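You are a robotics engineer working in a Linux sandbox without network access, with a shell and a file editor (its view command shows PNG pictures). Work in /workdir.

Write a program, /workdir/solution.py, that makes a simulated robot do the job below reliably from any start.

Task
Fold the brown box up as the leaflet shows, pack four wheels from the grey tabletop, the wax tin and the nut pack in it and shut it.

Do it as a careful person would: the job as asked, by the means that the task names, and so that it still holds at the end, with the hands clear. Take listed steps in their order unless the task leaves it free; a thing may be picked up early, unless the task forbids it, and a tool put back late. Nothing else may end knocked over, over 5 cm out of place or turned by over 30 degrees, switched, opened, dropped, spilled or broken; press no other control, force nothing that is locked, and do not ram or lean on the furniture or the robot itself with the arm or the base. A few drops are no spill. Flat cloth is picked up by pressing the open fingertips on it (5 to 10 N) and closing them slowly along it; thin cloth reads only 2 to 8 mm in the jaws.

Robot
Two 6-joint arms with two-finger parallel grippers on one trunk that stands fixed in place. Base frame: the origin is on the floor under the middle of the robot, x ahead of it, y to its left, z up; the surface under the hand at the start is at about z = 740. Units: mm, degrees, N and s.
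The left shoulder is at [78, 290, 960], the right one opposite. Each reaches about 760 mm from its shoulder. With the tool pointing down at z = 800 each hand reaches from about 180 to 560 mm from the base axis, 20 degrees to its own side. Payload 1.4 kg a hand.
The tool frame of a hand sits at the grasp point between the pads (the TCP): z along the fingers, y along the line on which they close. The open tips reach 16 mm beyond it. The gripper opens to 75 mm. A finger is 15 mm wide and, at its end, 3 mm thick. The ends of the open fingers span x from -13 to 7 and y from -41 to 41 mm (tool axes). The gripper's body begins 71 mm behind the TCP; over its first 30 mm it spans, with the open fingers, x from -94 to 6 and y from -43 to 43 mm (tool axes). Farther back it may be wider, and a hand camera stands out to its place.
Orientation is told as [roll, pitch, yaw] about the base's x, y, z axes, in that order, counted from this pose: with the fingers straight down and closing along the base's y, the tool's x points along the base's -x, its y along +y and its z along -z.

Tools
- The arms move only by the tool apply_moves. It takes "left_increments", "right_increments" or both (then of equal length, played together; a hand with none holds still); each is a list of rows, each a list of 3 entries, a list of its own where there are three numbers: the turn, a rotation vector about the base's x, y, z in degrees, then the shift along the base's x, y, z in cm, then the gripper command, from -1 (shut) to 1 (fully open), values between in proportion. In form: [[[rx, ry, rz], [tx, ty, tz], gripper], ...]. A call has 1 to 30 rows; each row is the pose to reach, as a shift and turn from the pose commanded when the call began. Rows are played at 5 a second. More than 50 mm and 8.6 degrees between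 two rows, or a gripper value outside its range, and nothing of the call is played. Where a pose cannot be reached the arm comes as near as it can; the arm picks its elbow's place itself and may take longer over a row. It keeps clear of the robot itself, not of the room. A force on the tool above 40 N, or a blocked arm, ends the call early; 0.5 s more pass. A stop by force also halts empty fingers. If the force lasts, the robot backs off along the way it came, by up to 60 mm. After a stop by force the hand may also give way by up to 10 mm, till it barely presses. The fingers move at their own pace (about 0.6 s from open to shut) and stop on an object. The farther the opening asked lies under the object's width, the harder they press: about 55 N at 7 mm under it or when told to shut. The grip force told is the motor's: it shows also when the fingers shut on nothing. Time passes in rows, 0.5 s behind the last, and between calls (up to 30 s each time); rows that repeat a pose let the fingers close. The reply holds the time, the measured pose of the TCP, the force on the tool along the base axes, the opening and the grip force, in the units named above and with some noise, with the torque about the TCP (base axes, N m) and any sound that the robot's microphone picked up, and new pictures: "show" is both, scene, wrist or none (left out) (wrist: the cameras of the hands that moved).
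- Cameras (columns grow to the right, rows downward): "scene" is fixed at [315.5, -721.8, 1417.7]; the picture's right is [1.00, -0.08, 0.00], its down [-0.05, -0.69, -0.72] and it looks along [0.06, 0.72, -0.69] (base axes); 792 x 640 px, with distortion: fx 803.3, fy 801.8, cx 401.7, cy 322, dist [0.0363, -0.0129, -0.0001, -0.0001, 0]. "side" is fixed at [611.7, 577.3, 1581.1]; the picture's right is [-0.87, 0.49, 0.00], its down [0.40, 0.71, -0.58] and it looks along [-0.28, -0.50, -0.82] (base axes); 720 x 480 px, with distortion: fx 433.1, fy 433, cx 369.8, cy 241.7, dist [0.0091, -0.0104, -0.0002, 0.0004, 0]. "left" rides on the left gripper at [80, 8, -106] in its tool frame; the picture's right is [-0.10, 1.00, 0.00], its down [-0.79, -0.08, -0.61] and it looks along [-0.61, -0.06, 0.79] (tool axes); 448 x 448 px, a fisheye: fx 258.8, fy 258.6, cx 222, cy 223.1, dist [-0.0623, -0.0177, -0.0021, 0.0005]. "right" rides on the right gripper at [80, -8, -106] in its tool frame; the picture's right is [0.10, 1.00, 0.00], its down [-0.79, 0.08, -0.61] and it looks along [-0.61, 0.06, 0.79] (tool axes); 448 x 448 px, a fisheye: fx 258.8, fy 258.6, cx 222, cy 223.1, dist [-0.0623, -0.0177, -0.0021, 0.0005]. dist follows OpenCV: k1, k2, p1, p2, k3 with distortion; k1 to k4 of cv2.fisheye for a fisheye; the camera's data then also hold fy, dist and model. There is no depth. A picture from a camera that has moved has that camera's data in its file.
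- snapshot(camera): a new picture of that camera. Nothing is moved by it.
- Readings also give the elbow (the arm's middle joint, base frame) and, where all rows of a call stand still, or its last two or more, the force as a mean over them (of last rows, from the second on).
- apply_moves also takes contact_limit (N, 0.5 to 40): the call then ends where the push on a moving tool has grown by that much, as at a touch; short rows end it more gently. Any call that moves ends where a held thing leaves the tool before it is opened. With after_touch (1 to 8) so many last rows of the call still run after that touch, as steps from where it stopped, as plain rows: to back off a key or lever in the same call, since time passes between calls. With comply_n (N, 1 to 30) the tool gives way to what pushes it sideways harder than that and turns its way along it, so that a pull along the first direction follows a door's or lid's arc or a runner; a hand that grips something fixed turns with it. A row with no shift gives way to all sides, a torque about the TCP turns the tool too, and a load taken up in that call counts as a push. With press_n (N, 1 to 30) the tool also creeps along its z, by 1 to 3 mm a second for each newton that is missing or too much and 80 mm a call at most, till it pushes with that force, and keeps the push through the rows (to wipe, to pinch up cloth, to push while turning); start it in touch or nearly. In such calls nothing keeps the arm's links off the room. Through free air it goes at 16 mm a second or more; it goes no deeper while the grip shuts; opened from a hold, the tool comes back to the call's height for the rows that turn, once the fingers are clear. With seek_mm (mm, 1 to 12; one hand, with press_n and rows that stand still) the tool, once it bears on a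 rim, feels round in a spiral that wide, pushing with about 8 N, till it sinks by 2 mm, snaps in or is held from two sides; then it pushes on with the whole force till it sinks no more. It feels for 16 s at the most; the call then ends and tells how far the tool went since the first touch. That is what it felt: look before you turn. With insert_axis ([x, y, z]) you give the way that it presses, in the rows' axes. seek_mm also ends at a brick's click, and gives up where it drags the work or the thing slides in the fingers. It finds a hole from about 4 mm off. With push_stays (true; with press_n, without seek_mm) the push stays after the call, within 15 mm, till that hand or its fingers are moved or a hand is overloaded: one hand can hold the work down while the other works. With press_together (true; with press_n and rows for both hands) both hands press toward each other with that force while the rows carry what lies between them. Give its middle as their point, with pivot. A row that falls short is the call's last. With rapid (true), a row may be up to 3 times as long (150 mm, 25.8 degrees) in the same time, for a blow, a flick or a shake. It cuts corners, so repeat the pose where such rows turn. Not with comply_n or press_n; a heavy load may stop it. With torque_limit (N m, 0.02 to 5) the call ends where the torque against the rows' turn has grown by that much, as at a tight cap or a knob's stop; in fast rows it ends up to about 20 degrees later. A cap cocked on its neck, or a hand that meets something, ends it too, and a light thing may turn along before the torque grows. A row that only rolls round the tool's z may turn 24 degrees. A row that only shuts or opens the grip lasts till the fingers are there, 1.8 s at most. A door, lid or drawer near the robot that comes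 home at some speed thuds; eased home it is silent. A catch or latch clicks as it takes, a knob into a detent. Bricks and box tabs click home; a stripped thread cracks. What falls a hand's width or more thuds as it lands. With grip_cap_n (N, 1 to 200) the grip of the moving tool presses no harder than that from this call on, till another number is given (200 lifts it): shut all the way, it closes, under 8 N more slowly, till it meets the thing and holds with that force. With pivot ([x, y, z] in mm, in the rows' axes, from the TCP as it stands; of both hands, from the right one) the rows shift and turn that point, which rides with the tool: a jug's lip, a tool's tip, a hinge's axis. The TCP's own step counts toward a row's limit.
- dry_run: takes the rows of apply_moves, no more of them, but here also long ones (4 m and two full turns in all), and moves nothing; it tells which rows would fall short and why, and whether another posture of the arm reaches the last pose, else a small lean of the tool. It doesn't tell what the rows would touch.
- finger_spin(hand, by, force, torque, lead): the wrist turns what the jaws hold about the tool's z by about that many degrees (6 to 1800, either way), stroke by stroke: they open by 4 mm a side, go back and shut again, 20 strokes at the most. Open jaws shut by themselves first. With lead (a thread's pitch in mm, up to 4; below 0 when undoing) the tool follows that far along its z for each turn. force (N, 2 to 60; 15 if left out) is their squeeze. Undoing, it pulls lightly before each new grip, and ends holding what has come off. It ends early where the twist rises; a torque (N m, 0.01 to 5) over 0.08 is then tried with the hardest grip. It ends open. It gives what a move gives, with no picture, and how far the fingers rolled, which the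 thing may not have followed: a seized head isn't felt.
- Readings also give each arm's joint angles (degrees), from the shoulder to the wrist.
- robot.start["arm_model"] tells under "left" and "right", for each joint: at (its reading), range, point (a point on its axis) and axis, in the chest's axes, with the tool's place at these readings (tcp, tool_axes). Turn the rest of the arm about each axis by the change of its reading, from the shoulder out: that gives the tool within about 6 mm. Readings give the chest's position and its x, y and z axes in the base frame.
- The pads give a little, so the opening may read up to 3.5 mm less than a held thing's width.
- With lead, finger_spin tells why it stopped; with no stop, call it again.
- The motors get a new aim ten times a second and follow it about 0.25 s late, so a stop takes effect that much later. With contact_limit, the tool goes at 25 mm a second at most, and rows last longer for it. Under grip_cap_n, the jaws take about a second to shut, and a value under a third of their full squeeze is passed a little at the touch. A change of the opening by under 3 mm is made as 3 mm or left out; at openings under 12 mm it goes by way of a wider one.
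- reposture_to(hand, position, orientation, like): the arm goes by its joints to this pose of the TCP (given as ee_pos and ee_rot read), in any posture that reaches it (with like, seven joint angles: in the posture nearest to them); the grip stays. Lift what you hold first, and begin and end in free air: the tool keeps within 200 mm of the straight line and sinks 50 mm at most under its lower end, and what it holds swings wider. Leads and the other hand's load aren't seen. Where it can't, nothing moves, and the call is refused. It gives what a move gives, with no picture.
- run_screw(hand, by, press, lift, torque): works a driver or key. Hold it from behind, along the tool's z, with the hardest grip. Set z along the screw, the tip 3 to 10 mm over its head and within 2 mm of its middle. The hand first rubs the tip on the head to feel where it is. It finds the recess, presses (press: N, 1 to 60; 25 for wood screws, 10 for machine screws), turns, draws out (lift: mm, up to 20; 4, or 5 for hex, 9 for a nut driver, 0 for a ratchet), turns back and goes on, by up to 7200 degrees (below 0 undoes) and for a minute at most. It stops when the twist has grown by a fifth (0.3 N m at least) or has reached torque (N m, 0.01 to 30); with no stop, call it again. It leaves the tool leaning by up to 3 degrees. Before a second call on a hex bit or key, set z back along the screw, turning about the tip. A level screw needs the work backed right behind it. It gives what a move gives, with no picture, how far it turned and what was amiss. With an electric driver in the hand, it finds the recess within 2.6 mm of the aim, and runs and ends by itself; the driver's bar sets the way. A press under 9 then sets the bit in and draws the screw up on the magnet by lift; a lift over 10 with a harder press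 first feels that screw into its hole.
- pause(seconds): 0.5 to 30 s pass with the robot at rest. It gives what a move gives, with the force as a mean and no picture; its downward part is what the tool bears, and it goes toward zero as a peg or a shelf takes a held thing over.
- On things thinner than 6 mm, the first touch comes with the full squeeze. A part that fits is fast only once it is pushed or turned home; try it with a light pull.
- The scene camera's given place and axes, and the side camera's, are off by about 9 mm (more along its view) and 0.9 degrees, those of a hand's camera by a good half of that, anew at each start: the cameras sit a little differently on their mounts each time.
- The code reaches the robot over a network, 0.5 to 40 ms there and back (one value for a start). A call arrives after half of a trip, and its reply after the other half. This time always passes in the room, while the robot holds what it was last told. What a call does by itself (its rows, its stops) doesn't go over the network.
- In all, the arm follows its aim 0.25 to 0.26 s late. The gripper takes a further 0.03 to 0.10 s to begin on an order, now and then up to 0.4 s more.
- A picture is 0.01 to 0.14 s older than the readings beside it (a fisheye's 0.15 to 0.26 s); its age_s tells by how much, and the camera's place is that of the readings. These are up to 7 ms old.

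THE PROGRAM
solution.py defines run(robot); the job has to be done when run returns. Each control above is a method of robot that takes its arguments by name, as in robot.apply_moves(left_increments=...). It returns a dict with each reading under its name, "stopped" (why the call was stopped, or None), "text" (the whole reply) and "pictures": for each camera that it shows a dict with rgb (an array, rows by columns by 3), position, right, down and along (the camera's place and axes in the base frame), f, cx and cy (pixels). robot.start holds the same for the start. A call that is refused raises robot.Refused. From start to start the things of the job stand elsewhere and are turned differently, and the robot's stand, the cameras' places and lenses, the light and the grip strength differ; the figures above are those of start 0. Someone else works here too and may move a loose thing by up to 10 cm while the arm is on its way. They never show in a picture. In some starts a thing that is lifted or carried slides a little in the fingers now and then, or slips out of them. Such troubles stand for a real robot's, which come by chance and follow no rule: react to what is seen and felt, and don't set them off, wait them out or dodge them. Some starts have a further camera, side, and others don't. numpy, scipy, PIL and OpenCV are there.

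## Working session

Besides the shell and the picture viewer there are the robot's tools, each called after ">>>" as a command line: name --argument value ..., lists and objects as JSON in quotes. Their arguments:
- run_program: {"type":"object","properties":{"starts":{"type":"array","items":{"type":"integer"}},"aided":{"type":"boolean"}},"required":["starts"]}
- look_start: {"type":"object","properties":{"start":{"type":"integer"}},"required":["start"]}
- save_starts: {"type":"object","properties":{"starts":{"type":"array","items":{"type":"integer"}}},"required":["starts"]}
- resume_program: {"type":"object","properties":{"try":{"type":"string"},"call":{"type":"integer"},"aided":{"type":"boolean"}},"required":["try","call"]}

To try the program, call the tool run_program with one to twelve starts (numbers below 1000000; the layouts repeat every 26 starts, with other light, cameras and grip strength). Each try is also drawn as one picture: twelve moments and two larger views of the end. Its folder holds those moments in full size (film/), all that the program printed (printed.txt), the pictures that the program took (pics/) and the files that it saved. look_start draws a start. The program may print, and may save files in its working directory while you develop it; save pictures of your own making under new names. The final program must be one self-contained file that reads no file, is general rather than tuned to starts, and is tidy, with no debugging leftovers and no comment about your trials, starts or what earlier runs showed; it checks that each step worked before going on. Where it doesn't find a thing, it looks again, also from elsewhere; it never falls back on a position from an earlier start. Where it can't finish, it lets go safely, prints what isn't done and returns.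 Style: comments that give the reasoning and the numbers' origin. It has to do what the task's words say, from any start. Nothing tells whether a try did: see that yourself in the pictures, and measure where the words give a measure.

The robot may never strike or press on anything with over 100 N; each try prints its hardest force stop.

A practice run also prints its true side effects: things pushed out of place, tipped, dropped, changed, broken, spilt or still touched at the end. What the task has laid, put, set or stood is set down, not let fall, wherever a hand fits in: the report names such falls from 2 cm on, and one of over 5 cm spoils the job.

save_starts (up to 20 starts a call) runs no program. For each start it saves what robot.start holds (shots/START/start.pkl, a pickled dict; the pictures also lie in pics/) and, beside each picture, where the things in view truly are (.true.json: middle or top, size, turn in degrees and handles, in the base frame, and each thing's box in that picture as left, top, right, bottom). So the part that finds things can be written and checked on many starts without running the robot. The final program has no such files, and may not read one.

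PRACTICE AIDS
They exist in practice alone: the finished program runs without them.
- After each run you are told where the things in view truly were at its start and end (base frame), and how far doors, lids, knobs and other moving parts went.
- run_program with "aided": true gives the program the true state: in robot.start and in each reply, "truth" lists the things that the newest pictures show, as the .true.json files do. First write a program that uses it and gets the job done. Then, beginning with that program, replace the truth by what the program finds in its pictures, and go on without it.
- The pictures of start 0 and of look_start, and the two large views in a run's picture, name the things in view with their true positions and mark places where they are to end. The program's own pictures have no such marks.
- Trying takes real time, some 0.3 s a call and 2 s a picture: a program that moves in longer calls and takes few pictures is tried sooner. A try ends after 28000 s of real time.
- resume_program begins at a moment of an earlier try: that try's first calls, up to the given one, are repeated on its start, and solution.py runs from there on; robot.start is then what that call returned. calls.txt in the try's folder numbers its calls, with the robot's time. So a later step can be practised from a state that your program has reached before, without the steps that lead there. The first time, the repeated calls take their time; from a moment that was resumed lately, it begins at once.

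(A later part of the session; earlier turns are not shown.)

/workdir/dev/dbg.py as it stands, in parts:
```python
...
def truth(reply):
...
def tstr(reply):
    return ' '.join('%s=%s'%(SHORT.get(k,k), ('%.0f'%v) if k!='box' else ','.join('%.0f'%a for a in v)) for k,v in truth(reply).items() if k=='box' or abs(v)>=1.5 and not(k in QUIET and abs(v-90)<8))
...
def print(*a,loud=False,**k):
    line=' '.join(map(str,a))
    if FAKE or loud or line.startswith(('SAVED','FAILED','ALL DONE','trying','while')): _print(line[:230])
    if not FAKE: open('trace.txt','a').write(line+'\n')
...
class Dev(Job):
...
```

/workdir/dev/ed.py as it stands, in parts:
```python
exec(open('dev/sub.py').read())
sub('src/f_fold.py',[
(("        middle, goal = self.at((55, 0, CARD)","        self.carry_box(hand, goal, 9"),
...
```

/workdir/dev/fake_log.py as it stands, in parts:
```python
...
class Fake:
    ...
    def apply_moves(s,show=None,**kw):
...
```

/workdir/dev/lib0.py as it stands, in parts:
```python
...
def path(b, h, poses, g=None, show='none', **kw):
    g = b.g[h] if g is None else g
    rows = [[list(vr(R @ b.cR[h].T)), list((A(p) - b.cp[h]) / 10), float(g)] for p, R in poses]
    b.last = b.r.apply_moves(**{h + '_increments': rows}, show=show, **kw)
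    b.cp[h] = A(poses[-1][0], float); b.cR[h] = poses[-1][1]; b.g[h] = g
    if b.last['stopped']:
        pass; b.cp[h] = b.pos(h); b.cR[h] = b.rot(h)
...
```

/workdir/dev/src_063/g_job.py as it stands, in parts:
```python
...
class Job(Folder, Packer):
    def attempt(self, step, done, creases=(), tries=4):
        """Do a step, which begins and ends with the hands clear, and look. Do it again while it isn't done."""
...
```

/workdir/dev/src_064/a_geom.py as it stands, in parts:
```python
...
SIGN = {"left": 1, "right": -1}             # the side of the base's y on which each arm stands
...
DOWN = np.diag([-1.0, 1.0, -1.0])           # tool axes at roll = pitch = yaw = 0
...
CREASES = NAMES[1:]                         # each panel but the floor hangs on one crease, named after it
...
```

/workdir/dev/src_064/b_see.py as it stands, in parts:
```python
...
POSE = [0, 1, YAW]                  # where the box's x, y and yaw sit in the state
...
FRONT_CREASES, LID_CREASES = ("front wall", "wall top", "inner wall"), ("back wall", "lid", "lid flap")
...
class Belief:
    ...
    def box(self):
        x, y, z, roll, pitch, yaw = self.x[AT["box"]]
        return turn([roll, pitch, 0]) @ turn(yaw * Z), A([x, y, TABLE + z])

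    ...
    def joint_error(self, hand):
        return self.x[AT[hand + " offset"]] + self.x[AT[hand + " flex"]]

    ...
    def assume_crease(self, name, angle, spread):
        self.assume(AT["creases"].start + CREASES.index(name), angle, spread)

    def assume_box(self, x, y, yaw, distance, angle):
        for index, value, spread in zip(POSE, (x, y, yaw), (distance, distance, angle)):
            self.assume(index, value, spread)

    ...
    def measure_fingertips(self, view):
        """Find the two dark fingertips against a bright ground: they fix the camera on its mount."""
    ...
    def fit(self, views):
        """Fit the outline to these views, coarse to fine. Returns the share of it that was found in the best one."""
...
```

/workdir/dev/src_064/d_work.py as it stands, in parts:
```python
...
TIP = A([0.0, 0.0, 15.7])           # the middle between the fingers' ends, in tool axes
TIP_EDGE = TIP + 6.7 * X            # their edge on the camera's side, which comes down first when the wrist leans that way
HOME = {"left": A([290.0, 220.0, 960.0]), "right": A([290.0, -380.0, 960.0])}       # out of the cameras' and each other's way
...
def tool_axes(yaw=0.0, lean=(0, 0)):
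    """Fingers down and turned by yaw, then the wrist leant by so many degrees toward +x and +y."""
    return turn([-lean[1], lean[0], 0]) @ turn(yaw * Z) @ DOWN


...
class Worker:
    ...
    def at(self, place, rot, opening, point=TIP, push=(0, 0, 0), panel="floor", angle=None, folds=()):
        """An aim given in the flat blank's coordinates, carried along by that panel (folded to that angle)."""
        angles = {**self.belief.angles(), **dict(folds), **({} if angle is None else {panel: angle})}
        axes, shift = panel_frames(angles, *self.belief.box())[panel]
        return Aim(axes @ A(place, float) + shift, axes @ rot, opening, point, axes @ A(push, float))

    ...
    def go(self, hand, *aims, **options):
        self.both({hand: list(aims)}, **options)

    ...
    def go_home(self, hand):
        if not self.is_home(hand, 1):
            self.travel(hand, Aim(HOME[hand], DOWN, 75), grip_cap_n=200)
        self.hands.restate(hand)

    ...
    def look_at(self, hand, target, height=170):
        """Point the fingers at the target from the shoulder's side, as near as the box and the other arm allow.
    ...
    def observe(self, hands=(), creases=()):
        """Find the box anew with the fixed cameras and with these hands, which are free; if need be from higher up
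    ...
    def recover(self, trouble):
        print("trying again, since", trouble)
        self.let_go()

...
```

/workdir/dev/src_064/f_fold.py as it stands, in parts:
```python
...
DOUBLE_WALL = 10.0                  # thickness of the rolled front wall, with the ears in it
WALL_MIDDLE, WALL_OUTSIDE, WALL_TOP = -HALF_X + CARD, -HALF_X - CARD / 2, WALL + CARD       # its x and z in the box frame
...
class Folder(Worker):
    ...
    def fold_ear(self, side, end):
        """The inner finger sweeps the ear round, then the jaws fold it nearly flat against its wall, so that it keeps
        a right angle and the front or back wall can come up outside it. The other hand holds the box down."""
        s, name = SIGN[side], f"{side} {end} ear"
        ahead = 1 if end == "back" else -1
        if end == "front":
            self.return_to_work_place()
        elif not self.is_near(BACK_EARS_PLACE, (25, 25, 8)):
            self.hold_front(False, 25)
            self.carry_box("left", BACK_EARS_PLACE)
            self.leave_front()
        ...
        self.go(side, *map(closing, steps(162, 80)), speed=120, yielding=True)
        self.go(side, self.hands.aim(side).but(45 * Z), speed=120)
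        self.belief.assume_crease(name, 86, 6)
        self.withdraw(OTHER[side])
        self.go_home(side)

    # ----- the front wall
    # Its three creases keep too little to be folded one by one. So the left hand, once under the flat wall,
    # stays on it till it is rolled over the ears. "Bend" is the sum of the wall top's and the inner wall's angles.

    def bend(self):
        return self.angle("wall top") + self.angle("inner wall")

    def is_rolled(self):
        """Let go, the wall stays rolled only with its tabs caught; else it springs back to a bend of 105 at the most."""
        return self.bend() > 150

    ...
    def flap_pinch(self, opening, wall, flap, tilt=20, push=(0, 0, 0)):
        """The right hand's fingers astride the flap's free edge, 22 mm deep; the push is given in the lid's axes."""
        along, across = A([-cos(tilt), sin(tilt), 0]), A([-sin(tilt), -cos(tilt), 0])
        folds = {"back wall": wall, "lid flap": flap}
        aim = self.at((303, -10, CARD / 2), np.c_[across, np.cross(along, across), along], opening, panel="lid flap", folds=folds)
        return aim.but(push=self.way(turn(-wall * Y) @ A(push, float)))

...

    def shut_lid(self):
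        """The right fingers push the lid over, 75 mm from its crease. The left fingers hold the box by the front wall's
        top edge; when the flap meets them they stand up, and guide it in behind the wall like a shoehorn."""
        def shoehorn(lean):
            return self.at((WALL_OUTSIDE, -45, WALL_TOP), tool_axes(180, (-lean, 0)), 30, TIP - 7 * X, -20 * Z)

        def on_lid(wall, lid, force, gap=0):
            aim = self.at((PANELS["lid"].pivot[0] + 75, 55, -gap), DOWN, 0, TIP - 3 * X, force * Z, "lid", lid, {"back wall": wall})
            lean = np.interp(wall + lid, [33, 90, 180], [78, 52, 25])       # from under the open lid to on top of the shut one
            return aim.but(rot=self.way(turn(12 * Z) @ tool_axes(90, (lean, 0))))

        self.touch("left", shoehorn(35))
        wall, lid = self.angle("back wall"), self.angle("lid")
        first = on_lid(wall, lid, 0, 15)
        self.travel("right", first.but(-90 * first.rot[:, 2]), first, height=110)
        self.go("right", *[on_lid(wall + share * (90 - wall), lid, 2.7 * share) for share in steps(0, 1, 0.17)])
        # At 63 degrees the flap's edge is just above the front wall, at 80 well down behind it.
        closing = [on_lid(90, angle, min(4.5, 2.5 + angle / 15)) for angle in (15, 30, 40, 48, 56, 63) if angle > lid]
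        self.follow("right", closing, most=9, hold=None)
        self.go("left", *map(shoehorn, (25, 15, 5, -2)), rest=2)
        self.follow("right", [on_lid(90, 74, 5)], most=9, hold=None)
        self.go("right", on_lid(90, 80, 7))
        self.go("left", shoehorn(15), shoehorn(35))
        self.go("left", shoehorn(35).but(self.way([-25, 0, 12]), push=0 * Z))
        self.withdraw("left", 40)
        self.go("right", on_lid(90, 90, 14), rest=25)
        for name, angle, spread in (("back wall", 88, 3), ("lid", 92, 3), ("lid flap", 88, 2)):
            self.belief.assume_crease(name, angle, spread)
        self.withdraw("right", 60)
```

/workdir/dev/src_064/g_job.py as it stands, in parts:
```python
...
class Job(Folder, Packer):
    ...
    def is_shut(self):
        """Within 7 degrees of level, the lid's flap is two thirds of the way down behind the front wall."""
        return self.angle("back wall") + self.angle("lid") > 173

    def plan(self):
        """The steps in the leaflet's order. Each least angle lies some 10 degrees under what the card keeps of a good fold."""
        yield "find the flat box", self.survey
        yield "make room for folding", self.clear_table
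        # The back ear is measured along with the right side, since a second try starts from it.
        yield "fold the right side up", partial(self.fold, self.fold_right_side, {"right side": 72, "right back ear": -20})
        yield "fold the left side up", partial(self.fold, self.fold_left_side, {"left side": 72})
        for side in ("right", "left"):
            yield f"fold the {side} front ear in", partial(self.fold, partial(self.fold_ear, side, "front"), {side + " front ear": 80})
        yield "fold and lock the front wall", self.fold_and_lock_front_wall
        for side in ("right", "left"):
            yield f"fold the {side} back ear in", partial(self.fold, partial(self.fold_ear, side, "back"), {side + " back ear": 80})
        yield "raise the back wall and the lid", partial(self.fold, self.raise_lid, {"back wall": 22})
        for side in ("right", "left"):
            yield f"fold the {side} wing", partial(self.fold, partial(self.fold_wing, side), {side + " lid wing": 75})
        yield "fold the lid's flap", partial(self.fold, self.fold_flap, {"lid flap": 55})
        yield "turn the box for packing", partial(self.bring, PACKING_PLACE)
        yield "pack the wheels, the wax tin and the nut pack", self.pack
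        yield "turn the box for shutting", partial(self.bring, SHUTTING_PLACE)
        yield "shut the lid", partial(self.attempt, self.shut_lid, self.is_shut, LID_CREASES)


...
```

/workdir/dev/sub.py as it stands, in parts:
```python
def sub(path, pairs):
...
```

```bash
cd /workdir; sed -n '341,450p' src/b_see.py; grep -n -A22 '^def hand_spheres\|^def arm_spheres' src/b_see.py | head -60; sed -n '66,80p' src/b_see.py
```

```text
    def fit(self, views):
        """Fit the outline to these views, coarse to fine. Returns the share of it that was found in the best one."""
        prior, prior_weight, cov = self.x.copy(), np.linalg.inv(self.cov), self.cov
        for blur in (12, 8, 5, 3, 2, 1.2, 1, 1):
            frames, weight, pull, shares = self.frames(), prior_weight.copy(), prior_weight @ (prior - self.x), [0]
            for view in views:
                self.place_camera(view)
                panel, points, _, normals = self.outline(view, frames)
                if len(points) < 25:
                    continue
                slopes = self.box_slopes(view, frames, panel, points, normals)
                spread = np.sqrt(rows_dot(slopes @ cov, slopes))
                misses, found = self.find_edges(view, view.pixels(points), normals, np.clip(3 * spread + blur, 2.5, 36))
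                # Neighbouring samples err alike, so each counts as if it were good to 1.5 px only.
                trust = found / (1.5 * blur) ** 2 / (1 + misses ** 2 / (blur ** 2 + spread ** 2))
                weight += slopes.T @ (slopes * trust[:, None])
                pull += slopes.T @ (misses * trust)
                shares.append(np.mean(found & (np.abs(misses) < 1.5)))
            cov = np.linalg.inv(weight)
            self.x = self.x + cov @ pull
        self.cov = (cov + cov.T) / 2
        for view in views:
            self.place_camera(view)
        return max(shares)

    # ----- searching, for changes too large for the fit

    def card_map(self, view):
        """For each place on the map: 1 where the view shows card that way, -1 bare table, 0 something else."""
        points = TABLE_MAP.reshape(-1, 3)
        visible = view.inside(points)
        visible[visible] = ~self.hidden(view, points[visible])
        pixels = view.pixels(points)
        card = np.clip((sample(view.warmth, pixels) - 0.32) / 0.1, -1, 1)      # the card's shadow reaches 0.25, card 0.4 and more
        light = sample(view.light, pixels)
        visible &= light > np.where(card > 0, 0.25, 0.5)        # card in shade is dark, but so are the arms and tyres
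        return (card * visible).reshape(TABLE_MAP.shape[:2]).astype(np.float32)

    def seek(self, views, maps, distance, angle):
        """Slide and turn the box over the maps, and put it where it covers most card and least table."""
        middle, yaw, rim = self.box()[1], self.x[YAW], int(distance / MAP_STEP)
        turns = np.arange(-angle, angle + 1, 3)

        def covered(view, card, rot):
            return cv2.matchTemplate(np.pad(card, rim), silhouette(self.angles(), rot, middle, view.eye), cv2.TM_CCORR)

        cover = A([sum(covered(view, card, turn((yaw + more) * Z)) for view, card in zip(views, maps)) for more in turns])
        k, i, j = np.unravel_index(cover.argmax(), cover.shape)
        nearby = cover[np.abs(turns) <= 3, rim - 2:rim + 3, rim - 2:rim + 3]
        if cover.max() > nearby.max() + 30 * len(views):        # 30 map cells: one long edge off by 2 mm
            self.assume_box(middle[0] + (i - rim) * MAP_STEP, middle[1] + (j - rim) * MAP_STEP, yaw + turns[k], 22, 4)

    def support(self, view, card, angles):
        """How well a view bears out these crease angles: up to 1 for each sample of a cut edge that shows as a step
        in colour (15 % tells one from grain and flutes), as much less for each that doesn't, and a tenth for each map cell."""
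        _, points, along, normals = self.outline(view, panel_frames(angles, *self.box()), cuts=True)
        patches = (view.pixels(points)[:, None, None] + normals[:, None, None] * np.arange(-2.5, 2.6)[:, None, None]
                   + along[:, None, None] * A([[-2.5], [0], [2.5]]))
        colours = np.stack([sample(view.log_rgb[..., i], patches) for i in range(3)], -1).mean(2)
        step = np.linalg.norm(colours[:, 2:] - colours[:, :-2], axis=-1).max(1, initial=1e-6)
        edges = np.clip(np.log2(step / 0.15), -1, 1) * np.minimum(np.linalg.norm(along, axis=1), 1)
        return edges.sum() + 0.1 * (card * silhouette(angles, *self.box(), view.eye)).sum()

    def scan(self, views, maps, name):
        """The angle of a crease that suits the views best. Chance edges are worth some 10, so another angle
        must be better than the one believed by that much, and by twice that if it is far from it."""
        angles, candidates = self.angles(), np.arange(-3, 100, 3.0)
        support = A([sum(self.support(view, card, {**angles, name: angle}) for view, card in zip(views, maps)) for angle in candidates])
        return candidates[np.argmax(support - np.interp(np.abs(candidates - angles[name]), [0, 12, 60], [0, 10, 20]))]

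    def found_as(self, shape, views, maps, distance, angle):
        """The belief that results if the box is sought in that shape: how well it is borne out, the share of
        its outline that was met, and itself."""
        trial = copy.deepcopy(self)
        for name, value, spread in shape:
            trial.assume_crease(name, value, spread)
        trial.seek(views, maps, distance, angle)
        share = trial.fit(views)
        return sum(trial.support(view, card, trial.angles()) for view, card in zip(views, maps)), share, trial

    def track(self, views, creases=(), distance=130, angle=30):
        """Find the box, and the angles of these creases, in new views. Nothing is changed unless it is found:
        a right fit meets over 70 % of the outline in the best view, a wrong one under 60 %."""
        search = views, [self.card_map(view) for view in views], distance, angle
        if creases in RESTING_SHAPES:
            shapes = [[(name, value, 8) for name, value in zip(creases, shape)] for shape in RESTING_SHAPES[creases]]
            _, share, trial = max((self.found_as(shape, *search) for shape in shapes), key=lambda found: found[0])
        else:
            _, share, trial = self.found_as([], *search)
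            for name in creases:
                trial.assume_crease(name, trial.scan(*search[:2], name), 2)
            if creases:
                _, share, trial = self.found_as([(name, trial.angles()[name], 2) for name in creases], *search)
        if share > 0.65:
            self.x, self.cov = trial.x, trial.cov
        return share > 0.65


# ---------------------------------------------------------------- the things to be packed

class Kind(NamedTuple):
    hand: str           # the arm on whose side these things lie
    count: int
    size: tuple         # length, width, height
    mark: tuple         # length, width and depth of its coloured part, which is at the top
    least: tuple        # that colour: at least these logarithms of red / green, green / blue,
    most: tuple         # and at most these


# Sizes and colours as measured in pictures: magenta hubs, a yellow lid, a green pack.
33:def hand_spheres(opening):
34-    """The hand as balls (x, y, z, radius in tool axes): fingers, body, camera boom, wrist."""
35-    balls = []
36-    for s in (1, -1):
37-        for z, back, thick in ((11, -9, 3.5), (2, -13, 4), (-8, -24, 5), (-20, -36, 7.5), (-34, -54, 10), (-52, -72, 13)):
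38-            for x in np.linspace(7 - thick, back, 2 + int(-back / thick / 1.5)):
39-                balls.append([x, s * (opening / 2 + thick - 2), z, thick + 1])
40-    balls += [[x, y, -80, 20] for x in (-12, -44, -76) for y in (-32, 0, 32)]
41-    balls += [[-44, 0, z, 38] for z in (-110, -140, -170)]
42-    balls += [[x, 0, -118, 10] for x in (5, 25, 45, 65)] + [[88, 0, -114, 20]]
43-    return A(balls, float)
44-
45-
46:def arm_spheres(hand, q, opening):
47-    """The hand, the wrist motors and the two long links as balls in the base frame."""
48-    tcp, rot, points, axes = forward(hand, q)
49-    balls = hand_spheres(opening)
50-    balls[:, :3] = balls[:, :3] @ rot.T + tcp
51-    links = [[*(points[5] + axes[4] * SIGN[hand] * reach), 38] for reach in (30, 60)]
52-    for a, b, radius in ((1, 2, 50), (2, 3, 50), (3, 5, 45)):
53-        links += [[*p, radius] for p in np.linspace(points[a], points[b], 3 if a == 3 else 8)]
54-    return np.vstack([balls, links])
55-
56-
57-def behind_balls(eye, points, balls, margin):
58-    """Which points the balls hide from the eye."""
59-    rays, offsets = unit(points - eye), balls[:, :3] - eye
60-    along = rays @ offsets.T
61-    near = rows_dot(offsets, offsets) - along ** 2 < (balls[:, 3] + margin) ** 2
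62-    return (near & (along > 0) & (along < np.linalg.norm(points - eye, axis=1)[:, None])).any(1)
63-
64-
65-class View:
66-    """One picture, with the readings taken beside it and its colours balanced on the grey table."""
67-
68-    def __init__(self, name, reply):
    """One picture, with the readings taken beside it and its colours balanced on the grey table."""

    def __init__(self, name, reply):
        self.name, self.picture = name, reply["pictures"][name]
        self.joints = {hand: read_joints(reply, hand) for hand in SIGN}
        self.opening = {hand: reply[hand + "_opening"] for hand in SIGN}
        self.eye, self.axes = given_pose(self.picture)
        self.rgb = cv2.GaussianBlur(self.picture["rgb"].astype(np.float32), (0, 0), 0.7)
        if name in SIGN:
            tcp, rot = read_pose(reply, name)
            exact = inverse(name, tcp, rot)         # finer than the joint readings' tenth of a degree
            if exact is not None and np.abs(exact - self.joints[name]).max() < 1:
                self.joints[name] = exact
            self.mount = (self.eye - tcp) @ rot, rot.T @ self.axes
```

```bash
cd /workdir; python3 - <<'EOF'
import sys; sys.path.insert(0,'dev')
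from sub import sub
sub('src/f_fold.py',[
('''    def shut_lid(self):
        """The right fingers push the lid over, 75 mm from its crease. The left fingers hold the box by the front wall's
        top edge; when the flap meets them they stand up, and guide it in behind the wall like a shoehorn."""
        def shoehorn(lean):
            return self.at((WALL_OUTSIDE, -45, WALL_TOP), tool_axes(180, (-lean, 0)), 30, TIP - 7 * X, -20 * Z)
''','''    def shut_lid(self, overhang):
        """The right fingers push the lid over, 75 mm from its crease. The left fingers hold the box by the front wall's
        top edge; when the flap meets them they stand up, overhang the wall's inside by so much, and guide the flap
        in like a shoehorn."""
        def shoehorn(lean):
            point = TIP_EDGE - (DOUBLE_WALL + overhang) * X
            return self.at((WALL_OUTSIDE, -45, WALL_TOP), tool_axes(180, (-lean, 0)), 30, point, -20 * Z)
'''),
('''self.go("left", *map(shoehorn, (25, 15, 5, -2)), rest=2)''','''self.go("left", *map(shoehorn, (26, 17, 8)), rest=2)'''),
('''self.go("left", shoehorn(15), shoehorn(35))''','''self.go("left", shoehorn(21), shoehorn(35))'''),
])
sub('src/g_job.py',[
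('''    def plan(self):''','''    def shut(self):
        """Without overhang the flap lands on the wall, and under their push the fingers slide up to 4 mm outward.
        An arm's error stays the same from try to try, so each try aims differently."""
        overhangs = iter((7, 11, 3, 14))
        self.attempt(lambda: self.shut_lid(next(overhangs)), self.is_shut, LID_CREASES)

    def plan(self):'''),
('partial(self.attempt, self.shut_lid, self.is_shut, LID_CREASES)','self.shut'),
])
EOF
cat > dev/t_shut.py <<'EOF'
def run(robot):
    r=robot.apply_moves(right_increments=[[[0,0,0],[0,-1,2*i],-1] for i in range(1,8)])
    for h in SIGN: r=robot.reposture_to(hand=h,position=HOME[h].tolist(),orientation=[0,0,0])
    r=robot.apply_moves(right_increments=[[[0,0,0],[0,0,0],1]]*5,left_increments=[[[0,0,0],[0,0,0],1]]*5,show='both')
    robot.start=r
    d=Dev(robot); d.fixed_cameras=['scene','side']; b=d.b
    for h in SIGN: d.h.arms[h].command=(HOME[h].copy(),DOWN.copy())
    t=truth(r); print(tstr(r),loud=True)
    b.assume_box(432,-15,-115,2,1)
    for n in CREASES: b.assume_crease(n,{'wall top':84,'inner wall':95,'back wall':64,'lid':46,'lid flap':71}.get(n,90),3)
    for h,s in SIGN.items():
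        for height in (220,170,140):
            v=d.look_at(h,b.box()[1]+[0,s*(height-170),0],height); b.measure_fingertips(v); sh=b.fit([v])
        d.go_home(h); print(h,sh,b.joint_error(h),b.x[POSE],loud=True)
    d.observe(SIGN,LID_CREASES)
    TRACE['shut_lid']=2
    for o in OVER:
        print('overhang',o)
        try: d.shut_lid(o)
        except Unfinished as e: d.recover(e)
        d.observe(SIGN,LID_CREASES)
        print('overhang',o,'shut',d.is_shut(),loud=True)
        if d.is_shut(): break
EOF
(cat dev/t_shut.py; echo 'OVER=(-3,0,3,7)') > dev/tmp.py; ./mk.sh dev/tmp.py
```

```text
(no output)
```

>>> resume_program --try "066_start1060" --call 593 --aided true

```text
start 1060: the program ran to its end; ended at 1616 s after 140 calls; force stops 0; side effects: none; picture: runs/068_start1060/film.png
truly, at the start (base frame, mm): brown box middle [399.0, -23.0, 741.0], turned -107.0 degrees; wheel middle [542.0, 283.0, 754.0], turned -27.0 degrees; brown box inside top [401.0, -23.0, 743.0], turned -107.0 degrees; wheel middle [550.0, 170.0, 754.0], turned -78.0 degrees; wheel middle [374.0, 299.0, 754.0], turned -40.0 degrees; wheel middle [442.0, 192.0, 754.0], turned -123.0 degrees; wax tin middle [620.0, -297.0, 753.0], turned -27.0 degrees; nut pack middle [481.0, -293.0, 751.0], turned 40.0 degrees; brown box right front ear middle [257.0, -122.0, 741.0], turned to -0.0 degrees (shut 90.0, open 0.0); brown box front wall middle [297.0, 8.0, 741.0], turned to -0.0 degrees (shut 90.0, open 0.0); brown box wall top middle [271.0, 16.0, 741.0], turned to -0.0 degrees (shut 90.0, open 0.0); brown box inner wall middle [244.0, 24.0, 741.0], turned to -0.0 degrees (shut 90.0, open 0.0); brown box right side middle [360.0, -153.0, 741.0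], turned to 0.0 degrees (shut 90.0, open 0.0); brown box right back ear middle [461.0, -183.0, 741.0], turned to 0.0 degrees (shut 90.0, open 0.0); brown box left front ear middle [336.0, 139.0, 741.0], turned to -0.0 degrees (shut 90.0, open 0.0); brown box back wall middle [501.0, -53.0, 741.0], turned to -0.0 degrees (shut 90.0, open 0.0)
truly, at the end (base frame, mm): brown box middle [457.0, 1.0, 741.0], turned 174.0 degrees; wheel middle [406.0, 43.0, 757.0], turned 164.0 degrees; brown box inside top [457.0, -1.0, 743.0], turned 174.0 degrees; wheel middle [521.0, 35.0, 757.0], turned 176.0 degrees; wheel middle [512.0, -21.0, 757.0], turned -118.0 degrees; wheel middle [401.0, -14.0, 757.0], turned -147.0 degrees; wax tin middle [457.0, 25.0, 756.0], turned -36.0 degrees; nut pack middle [451.0, -38.0, 754.0], turned 85.0 degrees; brown box wall top middle [466.0, 79.0, 791.0], turned to 83.7 degrees (shut 90.0, open 0.0); brown box right side middle [347.0, 13.0, 766.0], turned to 89.9 degrees (shut 90.0, open 0.0); brown box front wall middle [466.0, 82.0, 766.0], turned to 89.4 degrees (shut 90.0, open 0.0); brown box right lid wing middle [343.0, -56.0, 850.0], turned to 87.9 degrees (shut 90.0, open 0.0); brown box inner wall middle [465.0, 75.0, 767.0], turned to 95.5 degrees (shut 90.0, open 0.0); brown box lid flap middle [452.0, -48.0, 941.0], turned to 23.1 degrees (shut 90.0, open 0.0); brown box lid middle [448.0, -86.0, 853.0], turned to 56.0 degrees (shut 90.0, open 0.0); brown box right back ear middle [366.0, -69.0, 766.0], turned to 88.4 degrees (shut 90.0, open 0.0)
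truly, parts that move: brown box right front ear turns from 90 (shut) to 0 (open) degrees: -0 at the start, -0 to 89.6 on the way, 89.6 at the end; brown box front wall turns from 90 (shut) to 0 (open) degrees: -0 at the start, -0 to 90.5 on the way, 89.4 at the end; brown box wall top turns from 90 (shut) to 0 (open) degrees: -0 at the start, -0 to 83.7 on the way, 83.7 at the end; brown box inner wall turns from 90 (shut) to 0 (open) degrees: -0 at the start, -0 to 95.8 on the way, 95.5 at the end; brown box right side turns from 90 (shut) to 0 (open) degrees: 0 at the start, 0 to 90.5 on the way, 89.9 at the end; brown box right back ear turns from 90 (shut) to 0 (open) degrees: 0 at the start, 0 to 89.4 on the way, 88.4 at the end; brown box left front ear turns from 90 (shut) to 0 (open) degrees: -0 at the start, -0 to 89.6 on the way, 89.6 at the end; brown box back wall turns from 90 (shut) to 0 (open) degrees: -0 at the start, -0 to 90.7 on the way, 59.6 at the end
box=424,-21,741,-116,0 sR=89 L=43 fl=72 T=84 wR=90 wL=90 F=89 I=96 B=49
left 0.6861313868613139 [-1.3 -0.1  0.5 -0.5  0.6  3.4] [ 431.2  -15.4 -115.2]
right 0.8617886178861789 [-2.2  1.5 -1.1  3.5 -1.6 -5.3] [ 425.9  -17.  -116.6]
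overhang -3 shut False
overhang 0 shut False
overhang 3 shut False
overhang 7 shut False
```

```bash
cd /workdir; grep -v "^  [0-9]* look_at\|^  [0-9]* observe\|^  [0-9]* run" runs/068*/trace.txt | sed 's/shut_lid://' | cut -c1-150 | tail -80
```

```text
  29 1897 r 24,55,100 d 1,-1,-7 F 5,-4,1 w0 box=425,-21,741,-116,0 T=83 F=89 I=96 L=66 wL=90 fl=52 sL=89 beL=94 B=84
  30 1900 r 20,55,94 d -0,-1,-10 F 1,-1,-0 w0 box=425,-21,741,-116,0 T=83 fl=52 F=89 I=96 L=71 wL=90 sL=89 beL=92 B=85
  31 1900 r 20,55,94 d -0,-1,-9 F 0,0,0 w0 box=425,-21,741,-116,0 T=83 fl=52 F=89 I=96 L=71 wL=90 sL=89 beL=92 B=85
  32 1900 r 20,55,94 d 2,-2,-6 F 2,-1,-1 w0 box=425,-21,741,-116,0 T=83 F=89 I=96 L=70 fl=52 wL=90 sL=89 beL=91 B=85
  33 1900 r 20,55,94 d 2,-2,-5 F 3,-3,-1 w0 box=425,-21,741,-116,0 T=83 F=89 I=96 L=70 fl=52 wL=90 sL=89 beL=91 B=85
  34 1900 r 15,55,87 d 3,-0,6 F 2,-2,1 w0 box=425,-21,741,-116,0 T=83 F=89 I=96 L=68 wL=90 fl=52 sL=89 beL=90 B=84
  35 1900 r 15,55,87 d 2,-0,3 F 4,-3,2 w0 box=425,-21,741,-116,0 T=83 F=89 I=96 fl=52 L=70 wL=90 sL=89 beL=90 B=85
  36 1901 l -83,-45,53 d -1,-1,-5 F -2,4,17 w30 box=425,-21,741,-116,0 T=83 I=96 F=89 L=67 wL=90 fl=66 sL=89 beL=89 B=84
  37 1902 r 10,55,73 d 9,-1,17 F 12,-3,12 w0 box=425,-21,741,-116,0 T=83 I=96 F=89 L=67 fl=66 wL=90 sL=89 beL=89 B=84
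  38 1902 r 10,55,73 d 8,0,17 F 11,-2,15 w0 box=425,-21,741,-116,0 T=83 I=96 F=89 L=68 fl=66 wL=90 sL=89 beL=89 B=84
  39 1902 r 10,55,73 d 8,1,17 F 9,-1,15 w0 box=425,-21,741,-116,0 T=83 I=96 F=89 L=68 fl=66 wL=90 sL=89 beL=89 B=84
  40 1902 r 10,55,73 d 3,3,17 F 11,-3,13 w0 box=428,-19,741,-114,0 T=83 I=96 F=89 L=68 fl=66 wL=90 sL=89 beL=89 B=84
  41 1903 r 8,55,66 d 6,2,23 F 9,-2,15 w0 box=428,-19,741,-114,0 T=83 I=96 F=89 L=68 fl=66 wL=90 sL=89 wR=90 B=84
  42 1904 l -83,-45,53 d -8,-1,-11 F -1,-0,16 w30 box=429,-19,741,-114,0 T=83 fl=22 F=89 I=96 L=78 wL=90 sL=89 beL=89 B=85
  43 1905 l -108,-45,65 d -5,-7,-11 F -2,3,-3 w30 box=427,-21,741,-113,0 fl=12 L=85 wL=90 T=83 F=89 I=96 sL=89 beL=89 B=87
  44 1906 l -131,-45,98 d -2,-2,-3 F 2,-2,-1 w30 box=427,-21,741,-113,0 wL=90 L=88 sL=89 fl=36 beL=89 T=83 F=89 B=87
  45 1906 l -151,-228,220 d 1,1,2 F -0,1,2 w75 box=427,-21,741,-113,0 wL=90 L=88 sL=89 beL=89 T=83 B=87 I=96 fl=36
  46 1907 r 7,55,53 d 5,2,-6 F 1,-1,12 w0 box=427,-21,741,-113,0 wL=90 L=91 sL=89 beL=89 T=83 B=87 I=96 fl=10
  47 1910 r 31,60,107 d -0,0,2 F 1,-0,-1 w0 box=427,-21,741,-113,0 wL=90 L=60 fl=32 beL=89 sL=89 B=80 T=83 I=96
  48 1910 r 387,38,221 d 1,-1,1 F -2,2,1 w75 box=427,-20,741,-113,0 sR=89 wR=90 T=83 L=55 F=89 I=96 fl=32 wL=90 B=52
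  49 OBS 428,-17,-116 -> 430,-16,-113 err [ 2.9  3.7 -0.5] 68% B=55/58 L=52/61 fl=54/33
overhang 0 shut False
overhang 3
  50 1893 l -83,-45,65 d 1,-1,-2 F -1,0,2 w30 box=427,-20,741,-113,0 T=83 I=96 F=89 sR=89 feL=90 wR=90 beR=88 L=56 B=52
  51 1893 l -83,-45,49 d 1,-0,3 F -1,1,2 w30 box=427,-20,741,-113,0 T=83 I=96 F=90 sR=89 feL=90 wR=90 beR=88 sL=89
  52 1893 l -83,-45,52 d -0,-2,-5 F 0,-2,16 w30 box=427,-20,741,-113,0 T=83 I=96 F=90 sR=89 feL=90 wR=90 beR=88 sL=89
  53 1896 r 103,55,119 d 0,-2,1 F 0,-0,3 w0 box=427,-20,741,-113,0 T=83 F=89 I=96 L=56 wL=90 fl=33 beL=88 sR=89 B=52
  54 1897 r 23,55,98 d 18,18,13 F 12,-1,8 w0 box=444,-11,741,-104,0 T=83 F=90 I=96 L=60 wL=89 fl=33 beL=100 sR=89 B=66
  55 1900 r 20,55,94 d 19,17,15 F 13,-1,11 w0 box=444,-11,741,-104,0 T=83 F=90 I=96 L=59 wL=88 fl=33 beL=103 sR=89 B=68
  56 1900 r 20,55,94 d 18,17,15 F 15,1,13 w0 box=444,-10,741,-104,0 T=83 F=90 I=96 L=59 wL=87 fl=33 beL=106 sR=89 B=67
  57 1900 r 20,55,94 d -13,6,-10 F -2,3,1 w0 box=444,-10,741,-104,0 T=83 L=69 F=90 I=96 fl=33 wL=88 beL=93 sL=90 B=84
  58 1900 r 20,55,94 d -6,-2,-14 F -2,3,1 w0 box=444,-10,741,-104,0 L=70 T=83 F=90 I=96 fl=33 wL=88 beL=89 B=84
  59 1900 r 15,55,87 d 4,-7,-8 F 1,0,1 w0 box=444,-10,741,-104,0 L=69 T=83 F=90 I=96 fl=33 wL=88 B=84 beL=89
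  60 1900 r 15,55,87 d 5,-6,-7 F 3,-3,1 w0 box=444,-10,741,-104,0 L=69 T=83 F=90 I=96 fl=33 wL=88 B=84 beL=89
  61 1900 r 15,55,87 d 3,-4,-5 F 1,1,-1 w0 box=444,-11,741,-104,0 L=68 T=83 F=90 I=96 fl=33 wL=88 B=84 beL=89
  62 1900 r 15,55,87 d 1,-1,-3 F -1,4,-0 w0 box=444,-11,741,-104,0 L=68 T=83 F=90 I=96 fl=33 wL=88 beL=89 B=84
  63 1901 l -83,-45,53 d -11,-3,-5 F -4,-1,17 w30 box=444,-11,741,-104,0 L=64 T=83 I=96 F=90 fl=54 wL=88 beL=89 B=83
  64 1902 r 10,55,73 d 10,-2,11 F 8,-3,12 w0 box=444,-11,741,-104,0 L=64 T=83 I=96 F=89 fl=54 wL=88 beL=89 B=83
  65 1902 r 10,55,73 d 9,-2,11 F 11,-4,12 w0 box=444,-11,741,-104,0 L=64 T=83 I=96 F=89 fl=54 wL=88 beL=89 B=83
  66 1902 r 10,55,73 d 9,-1,11 F 7,3,15 w0 box=444,-11,741,-104,0 L=64 T=83 I=96 F=89 fl=54 wL=88 beL=89 B=83
  67 1902 r 10,55,73 d 8,-2,12 F 10,-1,11 w0 box=444,-11,741,-104,0 L=64 T=83 I=96 F=89 fl=54 wL=88 beL=89 B=83
  68 1903 r 8,55,66 d 11,-2,18 F 9,-3,14 w0 box=444,-10,741,-104,0 L=64 T=83 I=96 F=89 fl=54 wL=88 beL=89 B=83
  69 1904 l -83,-45,53 d -12,-2,-8 F -1,-4,19 w30 box=444,-11,741,-104,0 L=77 T=83 fl=4 F=90 I=96 wL=88 beL=89 B=86
  70 1905 l -108,-45,65 d -1,-5,-8 F -3,3,-2 w30 box=444,-11,741,-104,0 L=80 fl=10 T=83 F=89 I=96 wL=88 beL=89 B=86
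  71 1906 l -131,-45,98 d -3,-3,-4 F 1,0,-2 w30 box=444,-11,741,-104,0 L=86 fl=26 wL=88 beL=89 T=83 B=87 sL=90 F=89
  72 1906 l -161,-222,221 d -0,0,-1 F -0,4,1 w75 box=444,-11,741,-104,0 L=86 wL=88 beL=89 B=87 sL=90 T=83 I=96 fl=26
  73 1907 r 6,55,53 d 8,-1,-7 F 2,-1,13 w0 box=444,-11,741,-104,0 L=91 wL=88 beL=89 B=87 sL=90 T=83 I=96 F=90
  74 1910 r 31,60,107 d 1,-0,-3 F -0,-0,-1 w0 box=444,-11,741,-104,0 L=58 wL=88 fl=27 beL=89 B=77 sL=90 T=83 wR=89
  75 1910 r 389,17,220 d -0,-0,1 F -0,3,2 w75 box=445,-10,741,-103,0 sR=90 T=83 wR=89 F=90 I=96 fl=27 L=56 beR=89 B=52
  76 OBS 430,-16,-113 -> 448,-5,-104 err [ 4.3  4.5 -0.2] 74% B=58/58 L=48/61 fl=56/28 sR=86/90
overhang 3 shut False
overhang 7
  77 1893 l -83,-45,65 d -1,-2,-0 F 0,1,2 w30 box=444,-10,741,-104,0 T=83 I=96 F=90 sR=90 wR=89 beR=89 L=56 fl=28 B=52
  78 1893 l -83,-45,49 d -1,-2,1 F -1,1,3 w30 box=444,-10,741,-104,0 T=83 I=96 F=90 sR=90 wR=89 beR=89 L=56 sL=90 B=52
  79 1893 l -83,-45,52 d -3,-4,-6 F 0,1,17 w30 box=444,-10,741,-104,0 T=83 I=96 F=90 sR=90 wR=89 beR=89 L=56 sL=90 B=52
  80 1896 r 102,55,120 d -1,-2,-1 F -0,3,0 w0 box=444,-10,741,-104,0 T=83 I=96 F=90 wL=88 L=56 fl=28 beL=88 sR=90 B=53
  81 1897 r 26,55,102 d 18,14,11 F 9,-3,5 w0 box=456,0,741,-97,0 T=84 I=96 F=90 L=60 wL=88 fl=28 beL=98 sR=90 B=66
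  82 1900 r 20,55,94 d 22,14,17 F 12,-2,11 w0 box=456,0,741,-97,0 T=84 I=96 F=90 L=59 wL=87 fl=28 beL=102 sR=90 B=67
  83 1900 r 20,55,94 d 19,14,17 F 12,-1,11 w0 box=457,1,741,-96,0 T=84 I=96 F=90 L=59 wL=87 fl=28 beL=106 sR=90 B=67
  84 1900 r 20,55,94 d -1,12,10 F 5,-1,7 w0 box=457,1,741,-96,0 T=84 F=90 I=96 L=57 wL=90 fl=28 beL=126 sR=90 B=79
  85 1900 r 20,55,94 d -11,-6,-17 F -1,2,1 w0 box=457,1,741,-96,0 L=72 T=84 fl=28 F=90 I=96 wL=90 beL=91 sL=92 B=84
  86 1900 r 15,55,87 d -5,-8,-11 F 3,-5,2 w0 box=457,1,741,-96,0 L=72 T=84 fl=28 F=90 I=96 wL=90 beL=91 B=85
  87 1900 r 15,55,87 d -0,-8,-10 F 4,-4,-1 w0 box=457,1,741,-96,0 L=72 T=84 fl=28 F=90 I=96 wL=90 B=85 beL=91
  88 1900 r 15,55,87 d 1,-7,-10 F 2,-3,1 w0 box=457,1,741,-96,0 L=72 T=84 fl=28 F=90 I=96 wL=90 B=85 beL=91
  89 1900 r 15,55,87 d 3,-4,-8 F -3,5,-1 w0 box=457,1,741,-96,0 L=71 T=84 F=90 I=96 fl=28 wL=90 beL=91 B=85
  90 1901 l -83,-45,53 d -9,-4,-4 F -4,-1,18 w30 box=457,1,741,-96,0 L=63 T=84 I=96 F=90 fl=68 wL=90 beL=89 B=82
  91 1902 r 10,55,73 d 14,-5,12 F 10,-7,9 w0 box=457,1,741,-96,0 L=63 T=84 I=96 F=89 fl=68 wL=90 beL=89 B=82
  92 1902 r 10,55,73 d 13,-5,11 F 12,-7,12 w0 box=457,1,741,-96,0 L=63 T=84 I=96 F=89 fl=68 wL=90 beL=89 B=82
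  93 1902 r 10,55,73 d 13,-5,11 F 12,-6,11 w0 box=457,1,741,-96,0 L=63 T=84 I=96 F=89 fl=68 wL=90 beL=89 B=82
  94 1902 r 10,55,73 d 13,-5,11 F 12,-6,12 w0 box=457,1,741,-96,0 L=63 T=84 I=96 F=89 fl=68 wL=90 beL=89 B=82
  95 1903 r 8,55,66 d 15,-5,18 F 6,1,16 w0 box=457,1,741,-96,0 L=63 T=84 I=96 F=89 fl=68 wL=90 beL=89 B=82
  96 1904 l -83,-45,53 d -10,-4,-8 F -2,-5,20 w29 box=457,1,741,-96,0 L=75 T=84 fl=4 F=90 I=95 wL=90 beL=89 B=85
  97 1905 l -108,-45,65 d -3,-6,-9 F 1,-1,-2 w30 box=457,1,741,-96,0 L=80 fl=2 T=84 F=89 I=95 wL=90 beL=90 sL=92 B=85
  98 1906 l -131,-45,98 d -2,-3,-4 F 0,2,-2 w30 box=457,1,741,-96,0 L=87 fl=20 wL=90 T=84 beL=90 sL=92 B=87 F=89
  99 1906 l -180,-208,221 d -1,-1,1 F 1,3,2 w75 box=457,1,741,-96,0 L=88 wL=90 beL=90 sL=92 B=87 T=84 I=96 fl=21
  100 1907 r 7,55,53 d 7,-2,-9 F 3,-3,13 w0 box=457,1,741,-96,0 L=91 wL=90 beL=90 sL=92 B=87 T=84 I=96 fl=9
  101 1910 r 31,60,107 d 3,-1,-4 F 2,-3,-2 w0 box=457,1,741,-96,0 L=58 wL=90 fl=22 beL=90 B=77 sL=92 T=84 wR=88
  102 1910 r 402,-61,220 d 2,-2,-0 F -0,3,1 w75 box=458,1,741,-96,0 T=84 sR=90 F=89 wR=88 I=96 fl=22 L=56 beR=88 B=52
  103 OBS 448,-5,-104 -> 461,5,-96 err [ 3.8  4.4 -0.3] 68% B=55/60 L=53/61 fl=42/23
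overhang 7 shut False
```

```bash
cd /workdir; grep -v "^  [0-9]* look_at\|^  [0-9]* observe\|^  [0-9]* run" runs/068*/trace.txt | sed 's/shut_lid://' | cut -c1-140 | head -28; grep -n -B2 -A8 "^RESTING_SHAPES\|^LID_CREASES" src/b_see.py src/a_geom.py | head -40
sed -i 's/b.assume_box(432,-15,-115,2,1)/b.assume_box(t["box"][0],t["box"][1],t["box"][3],1,0.5)/; s/.back wall.:64,.lid.:46/"back wall":60,"lid":46/' dev/t_shut.py; (cat dev/t_shut.py; echo 'OVER=(7,)') > dev/tmp.py; ./mk.sh dev/tmp.py
```

```text
box=424,-21,741,-116,0 sR=89 L=43 fl=72 T=84 wR=90 wL=90 F=89 I=96 B=49
left 0.6861313868613139 [-1.3 -0.1  0.5 -0.5  0.6  3.4] [ 431.2  -15.4 -115.2]
right 0.8617886178861789 [-2.2  1.5 -1.1  3.5 -1.6 -5.3] [ 425.9  -17.  -116.6]
  1 OBS 426,-17,-117 -> 426,-19,-116 err [ 1.9  2.4 -0.3] 66% B=50/49 L=42/43 fl=71/72
overhang -3
  2 1893 l -83,-45,65 d 0,-1,1 F -0,2,1 w30 box=424,-21,741,-116,0 T=84 feR=90 F=89 I=96 sR=89 feL=90 beR=89 sL=89
  3 1893 l -83,-45,49 d 0,-1,2 F 0,-2,2 w30 box=424,-21,741,-116,0 T=84 feR=90 F=89 I=96 sR=89 feL=90 beR=89 sL=89
  4 1893 l -83,-45,52 d -2,-1,-5 F -1,2,16 w30 box=424,-21,741,-116,0 T=84 feR=90 F=89 I=96 sR=89 feL=90 beR=89 sL=89
  5 1896 r 127,55,116 d 0,1,0 F 1,-0,2 w0 box=424,-21,741,-116,0 T=84 feR=90 F=89 I=96 wL=90 L=43 fl=72 beL=89 B=50
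  6 1897 r 33,55,108 d -1,-0,-4 F 4,-3,-0 w0 box=424,-21,742,-116,0 T=84 feR=90 F=89 I=96 L=59 wL=90 fl=72 beL=89 B=83
  7 1900 r 27,55,103 d -3,-0,-6 F 3,-2,1 w0 box=424,-21,741,-116,0 T=84 feR=90 F=89 I=96 L=63 wL=90 fl=72 sL=89 B=86
  8 1900 r 27,55,103 d -2,-0,-6 F 4,-4,1 w0 box=424,-21,741,-116,0 T=84 feR=90 F=89 L=63 I=96 wL=90 fl=72 sL=89 B=85
  9 1900 r 20,55,94 d 3,-1,0 F 4,-4,1 w0 box=424,-21,741,-116,0 T=84 feR=90 F=89 L=64 I=96 wL=90 fl=72 sL=89 B=86
  10 1900 r 15,55,87 d 2,-1,-2 F 4,-4,2 w0 box=424,-21,741,-116,0 T=84 feR=90 F=89 L=71 fl=72 I=96 wL=90 sL=89 B=86
  11 1901 l -83,-45,53 d 0,-2,-4 F -2,2,17 w30 box=424,-21,741,-116,0 T=84 fl=76 feR=90 L=71 F=89 I=96 wL=90 sL=89 B=85
  12 1902 r 10,55,73 d 7,-1,8 F 8,-3,9 w0 box=424,-21,741,-116,0 T=84 fl=80 feR=90 L=70 F=89 I=96 wL=90 sL=89 B=86
  13 1902 r 10,55,73 d 3,-1,9 F 6,1,11 w0 box=424,-21,741,-116,0 T=84 fl=86 feR=90 L=65 F=89 I=96 wL=90 sL=89 B=91
  14 1902 r 10,55,73 d 3,-1,9 F 8,-1,12 w0 box=424,-21,741,-116,0 T=84 fl=86 feR=90 L=65 F=89 I=96 wL=90 sL=89 B=91
  15 1902 r 10,55,73 d 3,-1,9 F 8,0,12 w0 box=424,-21,741,-116,0 T=84 fl=86 feR=90 L=65 F=89 I=96 wL=90 sL=89 B=91
  16 1903 r 8,55,66 d 6,-1,14 F 9,-3,12 w0 box=424,-21,741,-116,0 T=84 fl=86 feR=90 L=67 F=89 I=96 wL=90 sL=89 B=90
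  17 1904 l -83,-45,53 d -6,-2,-10 F 0,-2,16 w30 box=424,-21,741,-116,0 T=84 fl=64 feR=90 F=89 I=96 L=73 wL=90 sL=89 B=90
  18 1905 l -108,-45,65 d -1,-4,-8 F -1,3,-2 w30 box=424,-21,741,-116,0 fl=55 L=83 T=83 wL=90 feR=90 F=89 sL=89 I=96 B=91
  19 1906 l -131,-45,98 d -1,-1,-0 F 2,-3,-1 w30 box=424,-21,741,-116,0 L=83 wL=90 sL=89 fl=55 beL=90 T=83 B=90 I=96
  20 1906 l -154,-227,220 d -0,3,4 F -0,3,1 w75 box=424,-21,741,-116,0 L=83 wL=90 sL=89 beL=90 T=83 B=90 fl=54 I=96
  21 1907 r 7,55,53 d 4,-0,-4 F 2,-2,13 w0 box=424,-21,741,-116,0 L=86 wL=90 sL=89 beL=90 T=83 B=90 I=96 fl=30
  22 1910 r 31,60,107 d 1,-0,1 F -5,4,0 w0 box=424,-21,741,-116,0 wL=90 L=60 fl=51 beL=89 sL=89 B=81 T=83 I=96
  23 1910 r 384,39,220 d 1,-1,2 F -1,1,1 w75 box=425,-20,741,-116,0 feR=90 sR=89 wR=90 T=83 L=52 F=89 I=96 fl=52 B=51
  24 OBS 426,-19,-116 -> 428,-17,-116 err [ 4.   3.4 -0.3] 67% B=54/60 L=51/58 fl=65/52
src/b_see.py-152-# to 90 degrees springs back to a little over 50 unless something holds it.
src/b_see.py-153-FRONT_CREASES, LID_CREASES = ("front wall", "wall top", "inner wall"), ("back wall", "lid", "lid flap")
src/b_see.py:154:RESTING_SHAPES = {FRONT_CREASES: [(0, 0, 0), (52, 5, 5), (52, 35, 15), (52, 50, 55), (90, 80, 100)],
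src/b_see.py-155-                  LID_CREASES: [(35, 0, 70), (52, 25, 70), (56, 52, 72), (84, 80, 80), (88, 92, 88)]}
src/b_see.py-156-
src/b_see.py-157-
src/b_see.py-158-class Belief:
src/b_see.py-159-    """A Kalman filter over the box's pose, its crease angles, and the errors of arms and cameras.
src/b_see.py-160-
src/b_see.py-161-    The hands are up to 6 degrees from where they are read, which is far too much for 3 mm card.
src/b_see.py-162-    Fitting the blank's outline in the hands' pictures measures those errors along with the box.
```

>>> resume_program --try "066_start1060" --call 593 --aided true

```text
start 1060: the program ran to its end; ended at 1442 s after 45 calls; force stops 0; side effects: none; picture: runs/069_start1060/film.png
truly, at the start (base frame, mm): brown box middle [399.0, -23.0, 741.0], turned -107.0 degrees; wheel middle [542.0, 283.0, 754.0], turned -27.0 degrees; brown box inside top [401.0, -23.0, 743.0], turned -107.0 degrees; wheel middle [550.0, 170.0, 754.0], turned -78.0 degrees; wheel middle [374.0, 299.0, 754.0], turned -40.0 degrees; wheel middle [442.0, 192.0, 754.0], turned -123.0 degrees; wax tin middle [620.0, -297.0, 753.0], turned -27.0 degrees; nut pack middle [481.0, -293.0, 751.0], turned 40.0 degrees; brown box right front ear middle [257.0, -122.0, 741.0], turned to -0.0 degrees (shut 90.0, open 0.0); brown box front wall middle [297.0, 8.0, 741.0], turned to -0.0 degrees (shut 90.0, open 0.0); brown box wall top middle [271.0, 16.0, 741.0], turned to -0.0 degrees (shut 90.0, open 0.0); brown box inner wall middle [244.0, 24.0, 741.0], turned to -0.0 degrees (shut 90.0, open 0.0); brown box right side middle [360.0, -153.0, 741.0], turned to 0.0 degrees (shut 90.0, open 0.0); brown box right back ear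 middle [461.0, -183.0, 741.0], turned to 0.0 degrees (shut 90.0, open 0.0); brown box left front ear middle [336.0, 139.0, 741.0], turned to -0.0 degrees (shut 90.0, open 0.0); brown box back wall middle [501.0, -53.0, 741.0], turned to -0.0 degrees (shut 90.0, open 0.0)
truly, at the end (base frame, mm): brown box inside top [424.0, -22.0, 743.0], turned 154.0 degrees; brown box right side middle [324.0, 29.0, 766.0], turned to 89.7 degrees (shut 90.0, open 0.0); brown box right lid wing middle [327.0, 23.0, 768.0], turned to 90.4 degrees (shut 90.0, open 0.0); brown box wall top middle [459.0, 50.0, 791.0], turned to 83.8 degrees (shut 90.0, open 0.0); brown box front wall middle [461.0, 53.0, 766.0], turned to 89.4 degrees (shut 90.0, open 0.0); brown box inner wall middle [457.0, 46.0, 767.0], turned to 95.3 degrees (shut 90.0, open 0.0); brown box lid flap middle [455.0, 42.0, 764.0], turned to 85.0 degrees (shut 90.0, open 0.0); brown box lid middle [421.0, -27.0, 787.0], turned to 94.7 degrees (shut 90.0, open 0.0); brown box back wall middle [388.0, -95.0, 766.0], turned to 87.6 degrees (shut 90.0, open 0.0); brown box left lid wing middle [518.0, -72.0, 768.0], turned to 90.0 degrees (shut 90.0, open 0.0); brown box left side middle [524.0, -70.0, 766.0], turned to 89.7 degrees (shut 90.0, open 0.0)
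truly, parts that move: brown box right front ear turns from 90 (shut) to 0 (open) degrees: -0 at the start, -0 to 89.6 on the way, 89.6 at the end; brown box front wall turns from 90 (shut) to 0 (open) degrees: -0 at the start, -0 to 89.5 on the way, 89.4 at the end; brown box wall top turns from 90 (shut) to 0 (open) degrees: -0 at the start, -0 to 83.9 on the way, 83.8 at the end; brown box inner wall turns from 90 (shut) to 0 (open) degrees: -0 at the start, -0 to 95.6 on the way, 95.3 at the end; brown box right side turns from 90 (shut) to 0 (open) degrees: 0 at the start, 0 to 89.7 on the way, 89.7 at the end; brown box right back ear turns from 90 (shut) to 0 (open) degrees: 0 at the start, 0 to 89.2 on the way, 89.2 at the end; brown box left front ear turns from 90 (shut) to 0 (open) degrees: -0 at the start, -0 to 89.6 on the way, 89.6 at the end; brown box back wall turns from 90 (shut) to 0 (open) degrees: -0 at the start, -0 to 90.7 on the way, 87.6 at the end
box=424,-21,741,-116,0 sR=89 L=43 fl=72 T=84 wR=90 wL=90 F=89 I=96 B=49
left 0.6934306569343066 [-0.4 -0.2  0.5 -0.2  0.4  3.3] [ 424.   -21.  -116.2]
right 0.8823529411764706 [-2.5  0.7 -0.4  3.5 -1.9 -6. ] [ 423.   -20.9 -116.6]
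overhang 7 shut True
```

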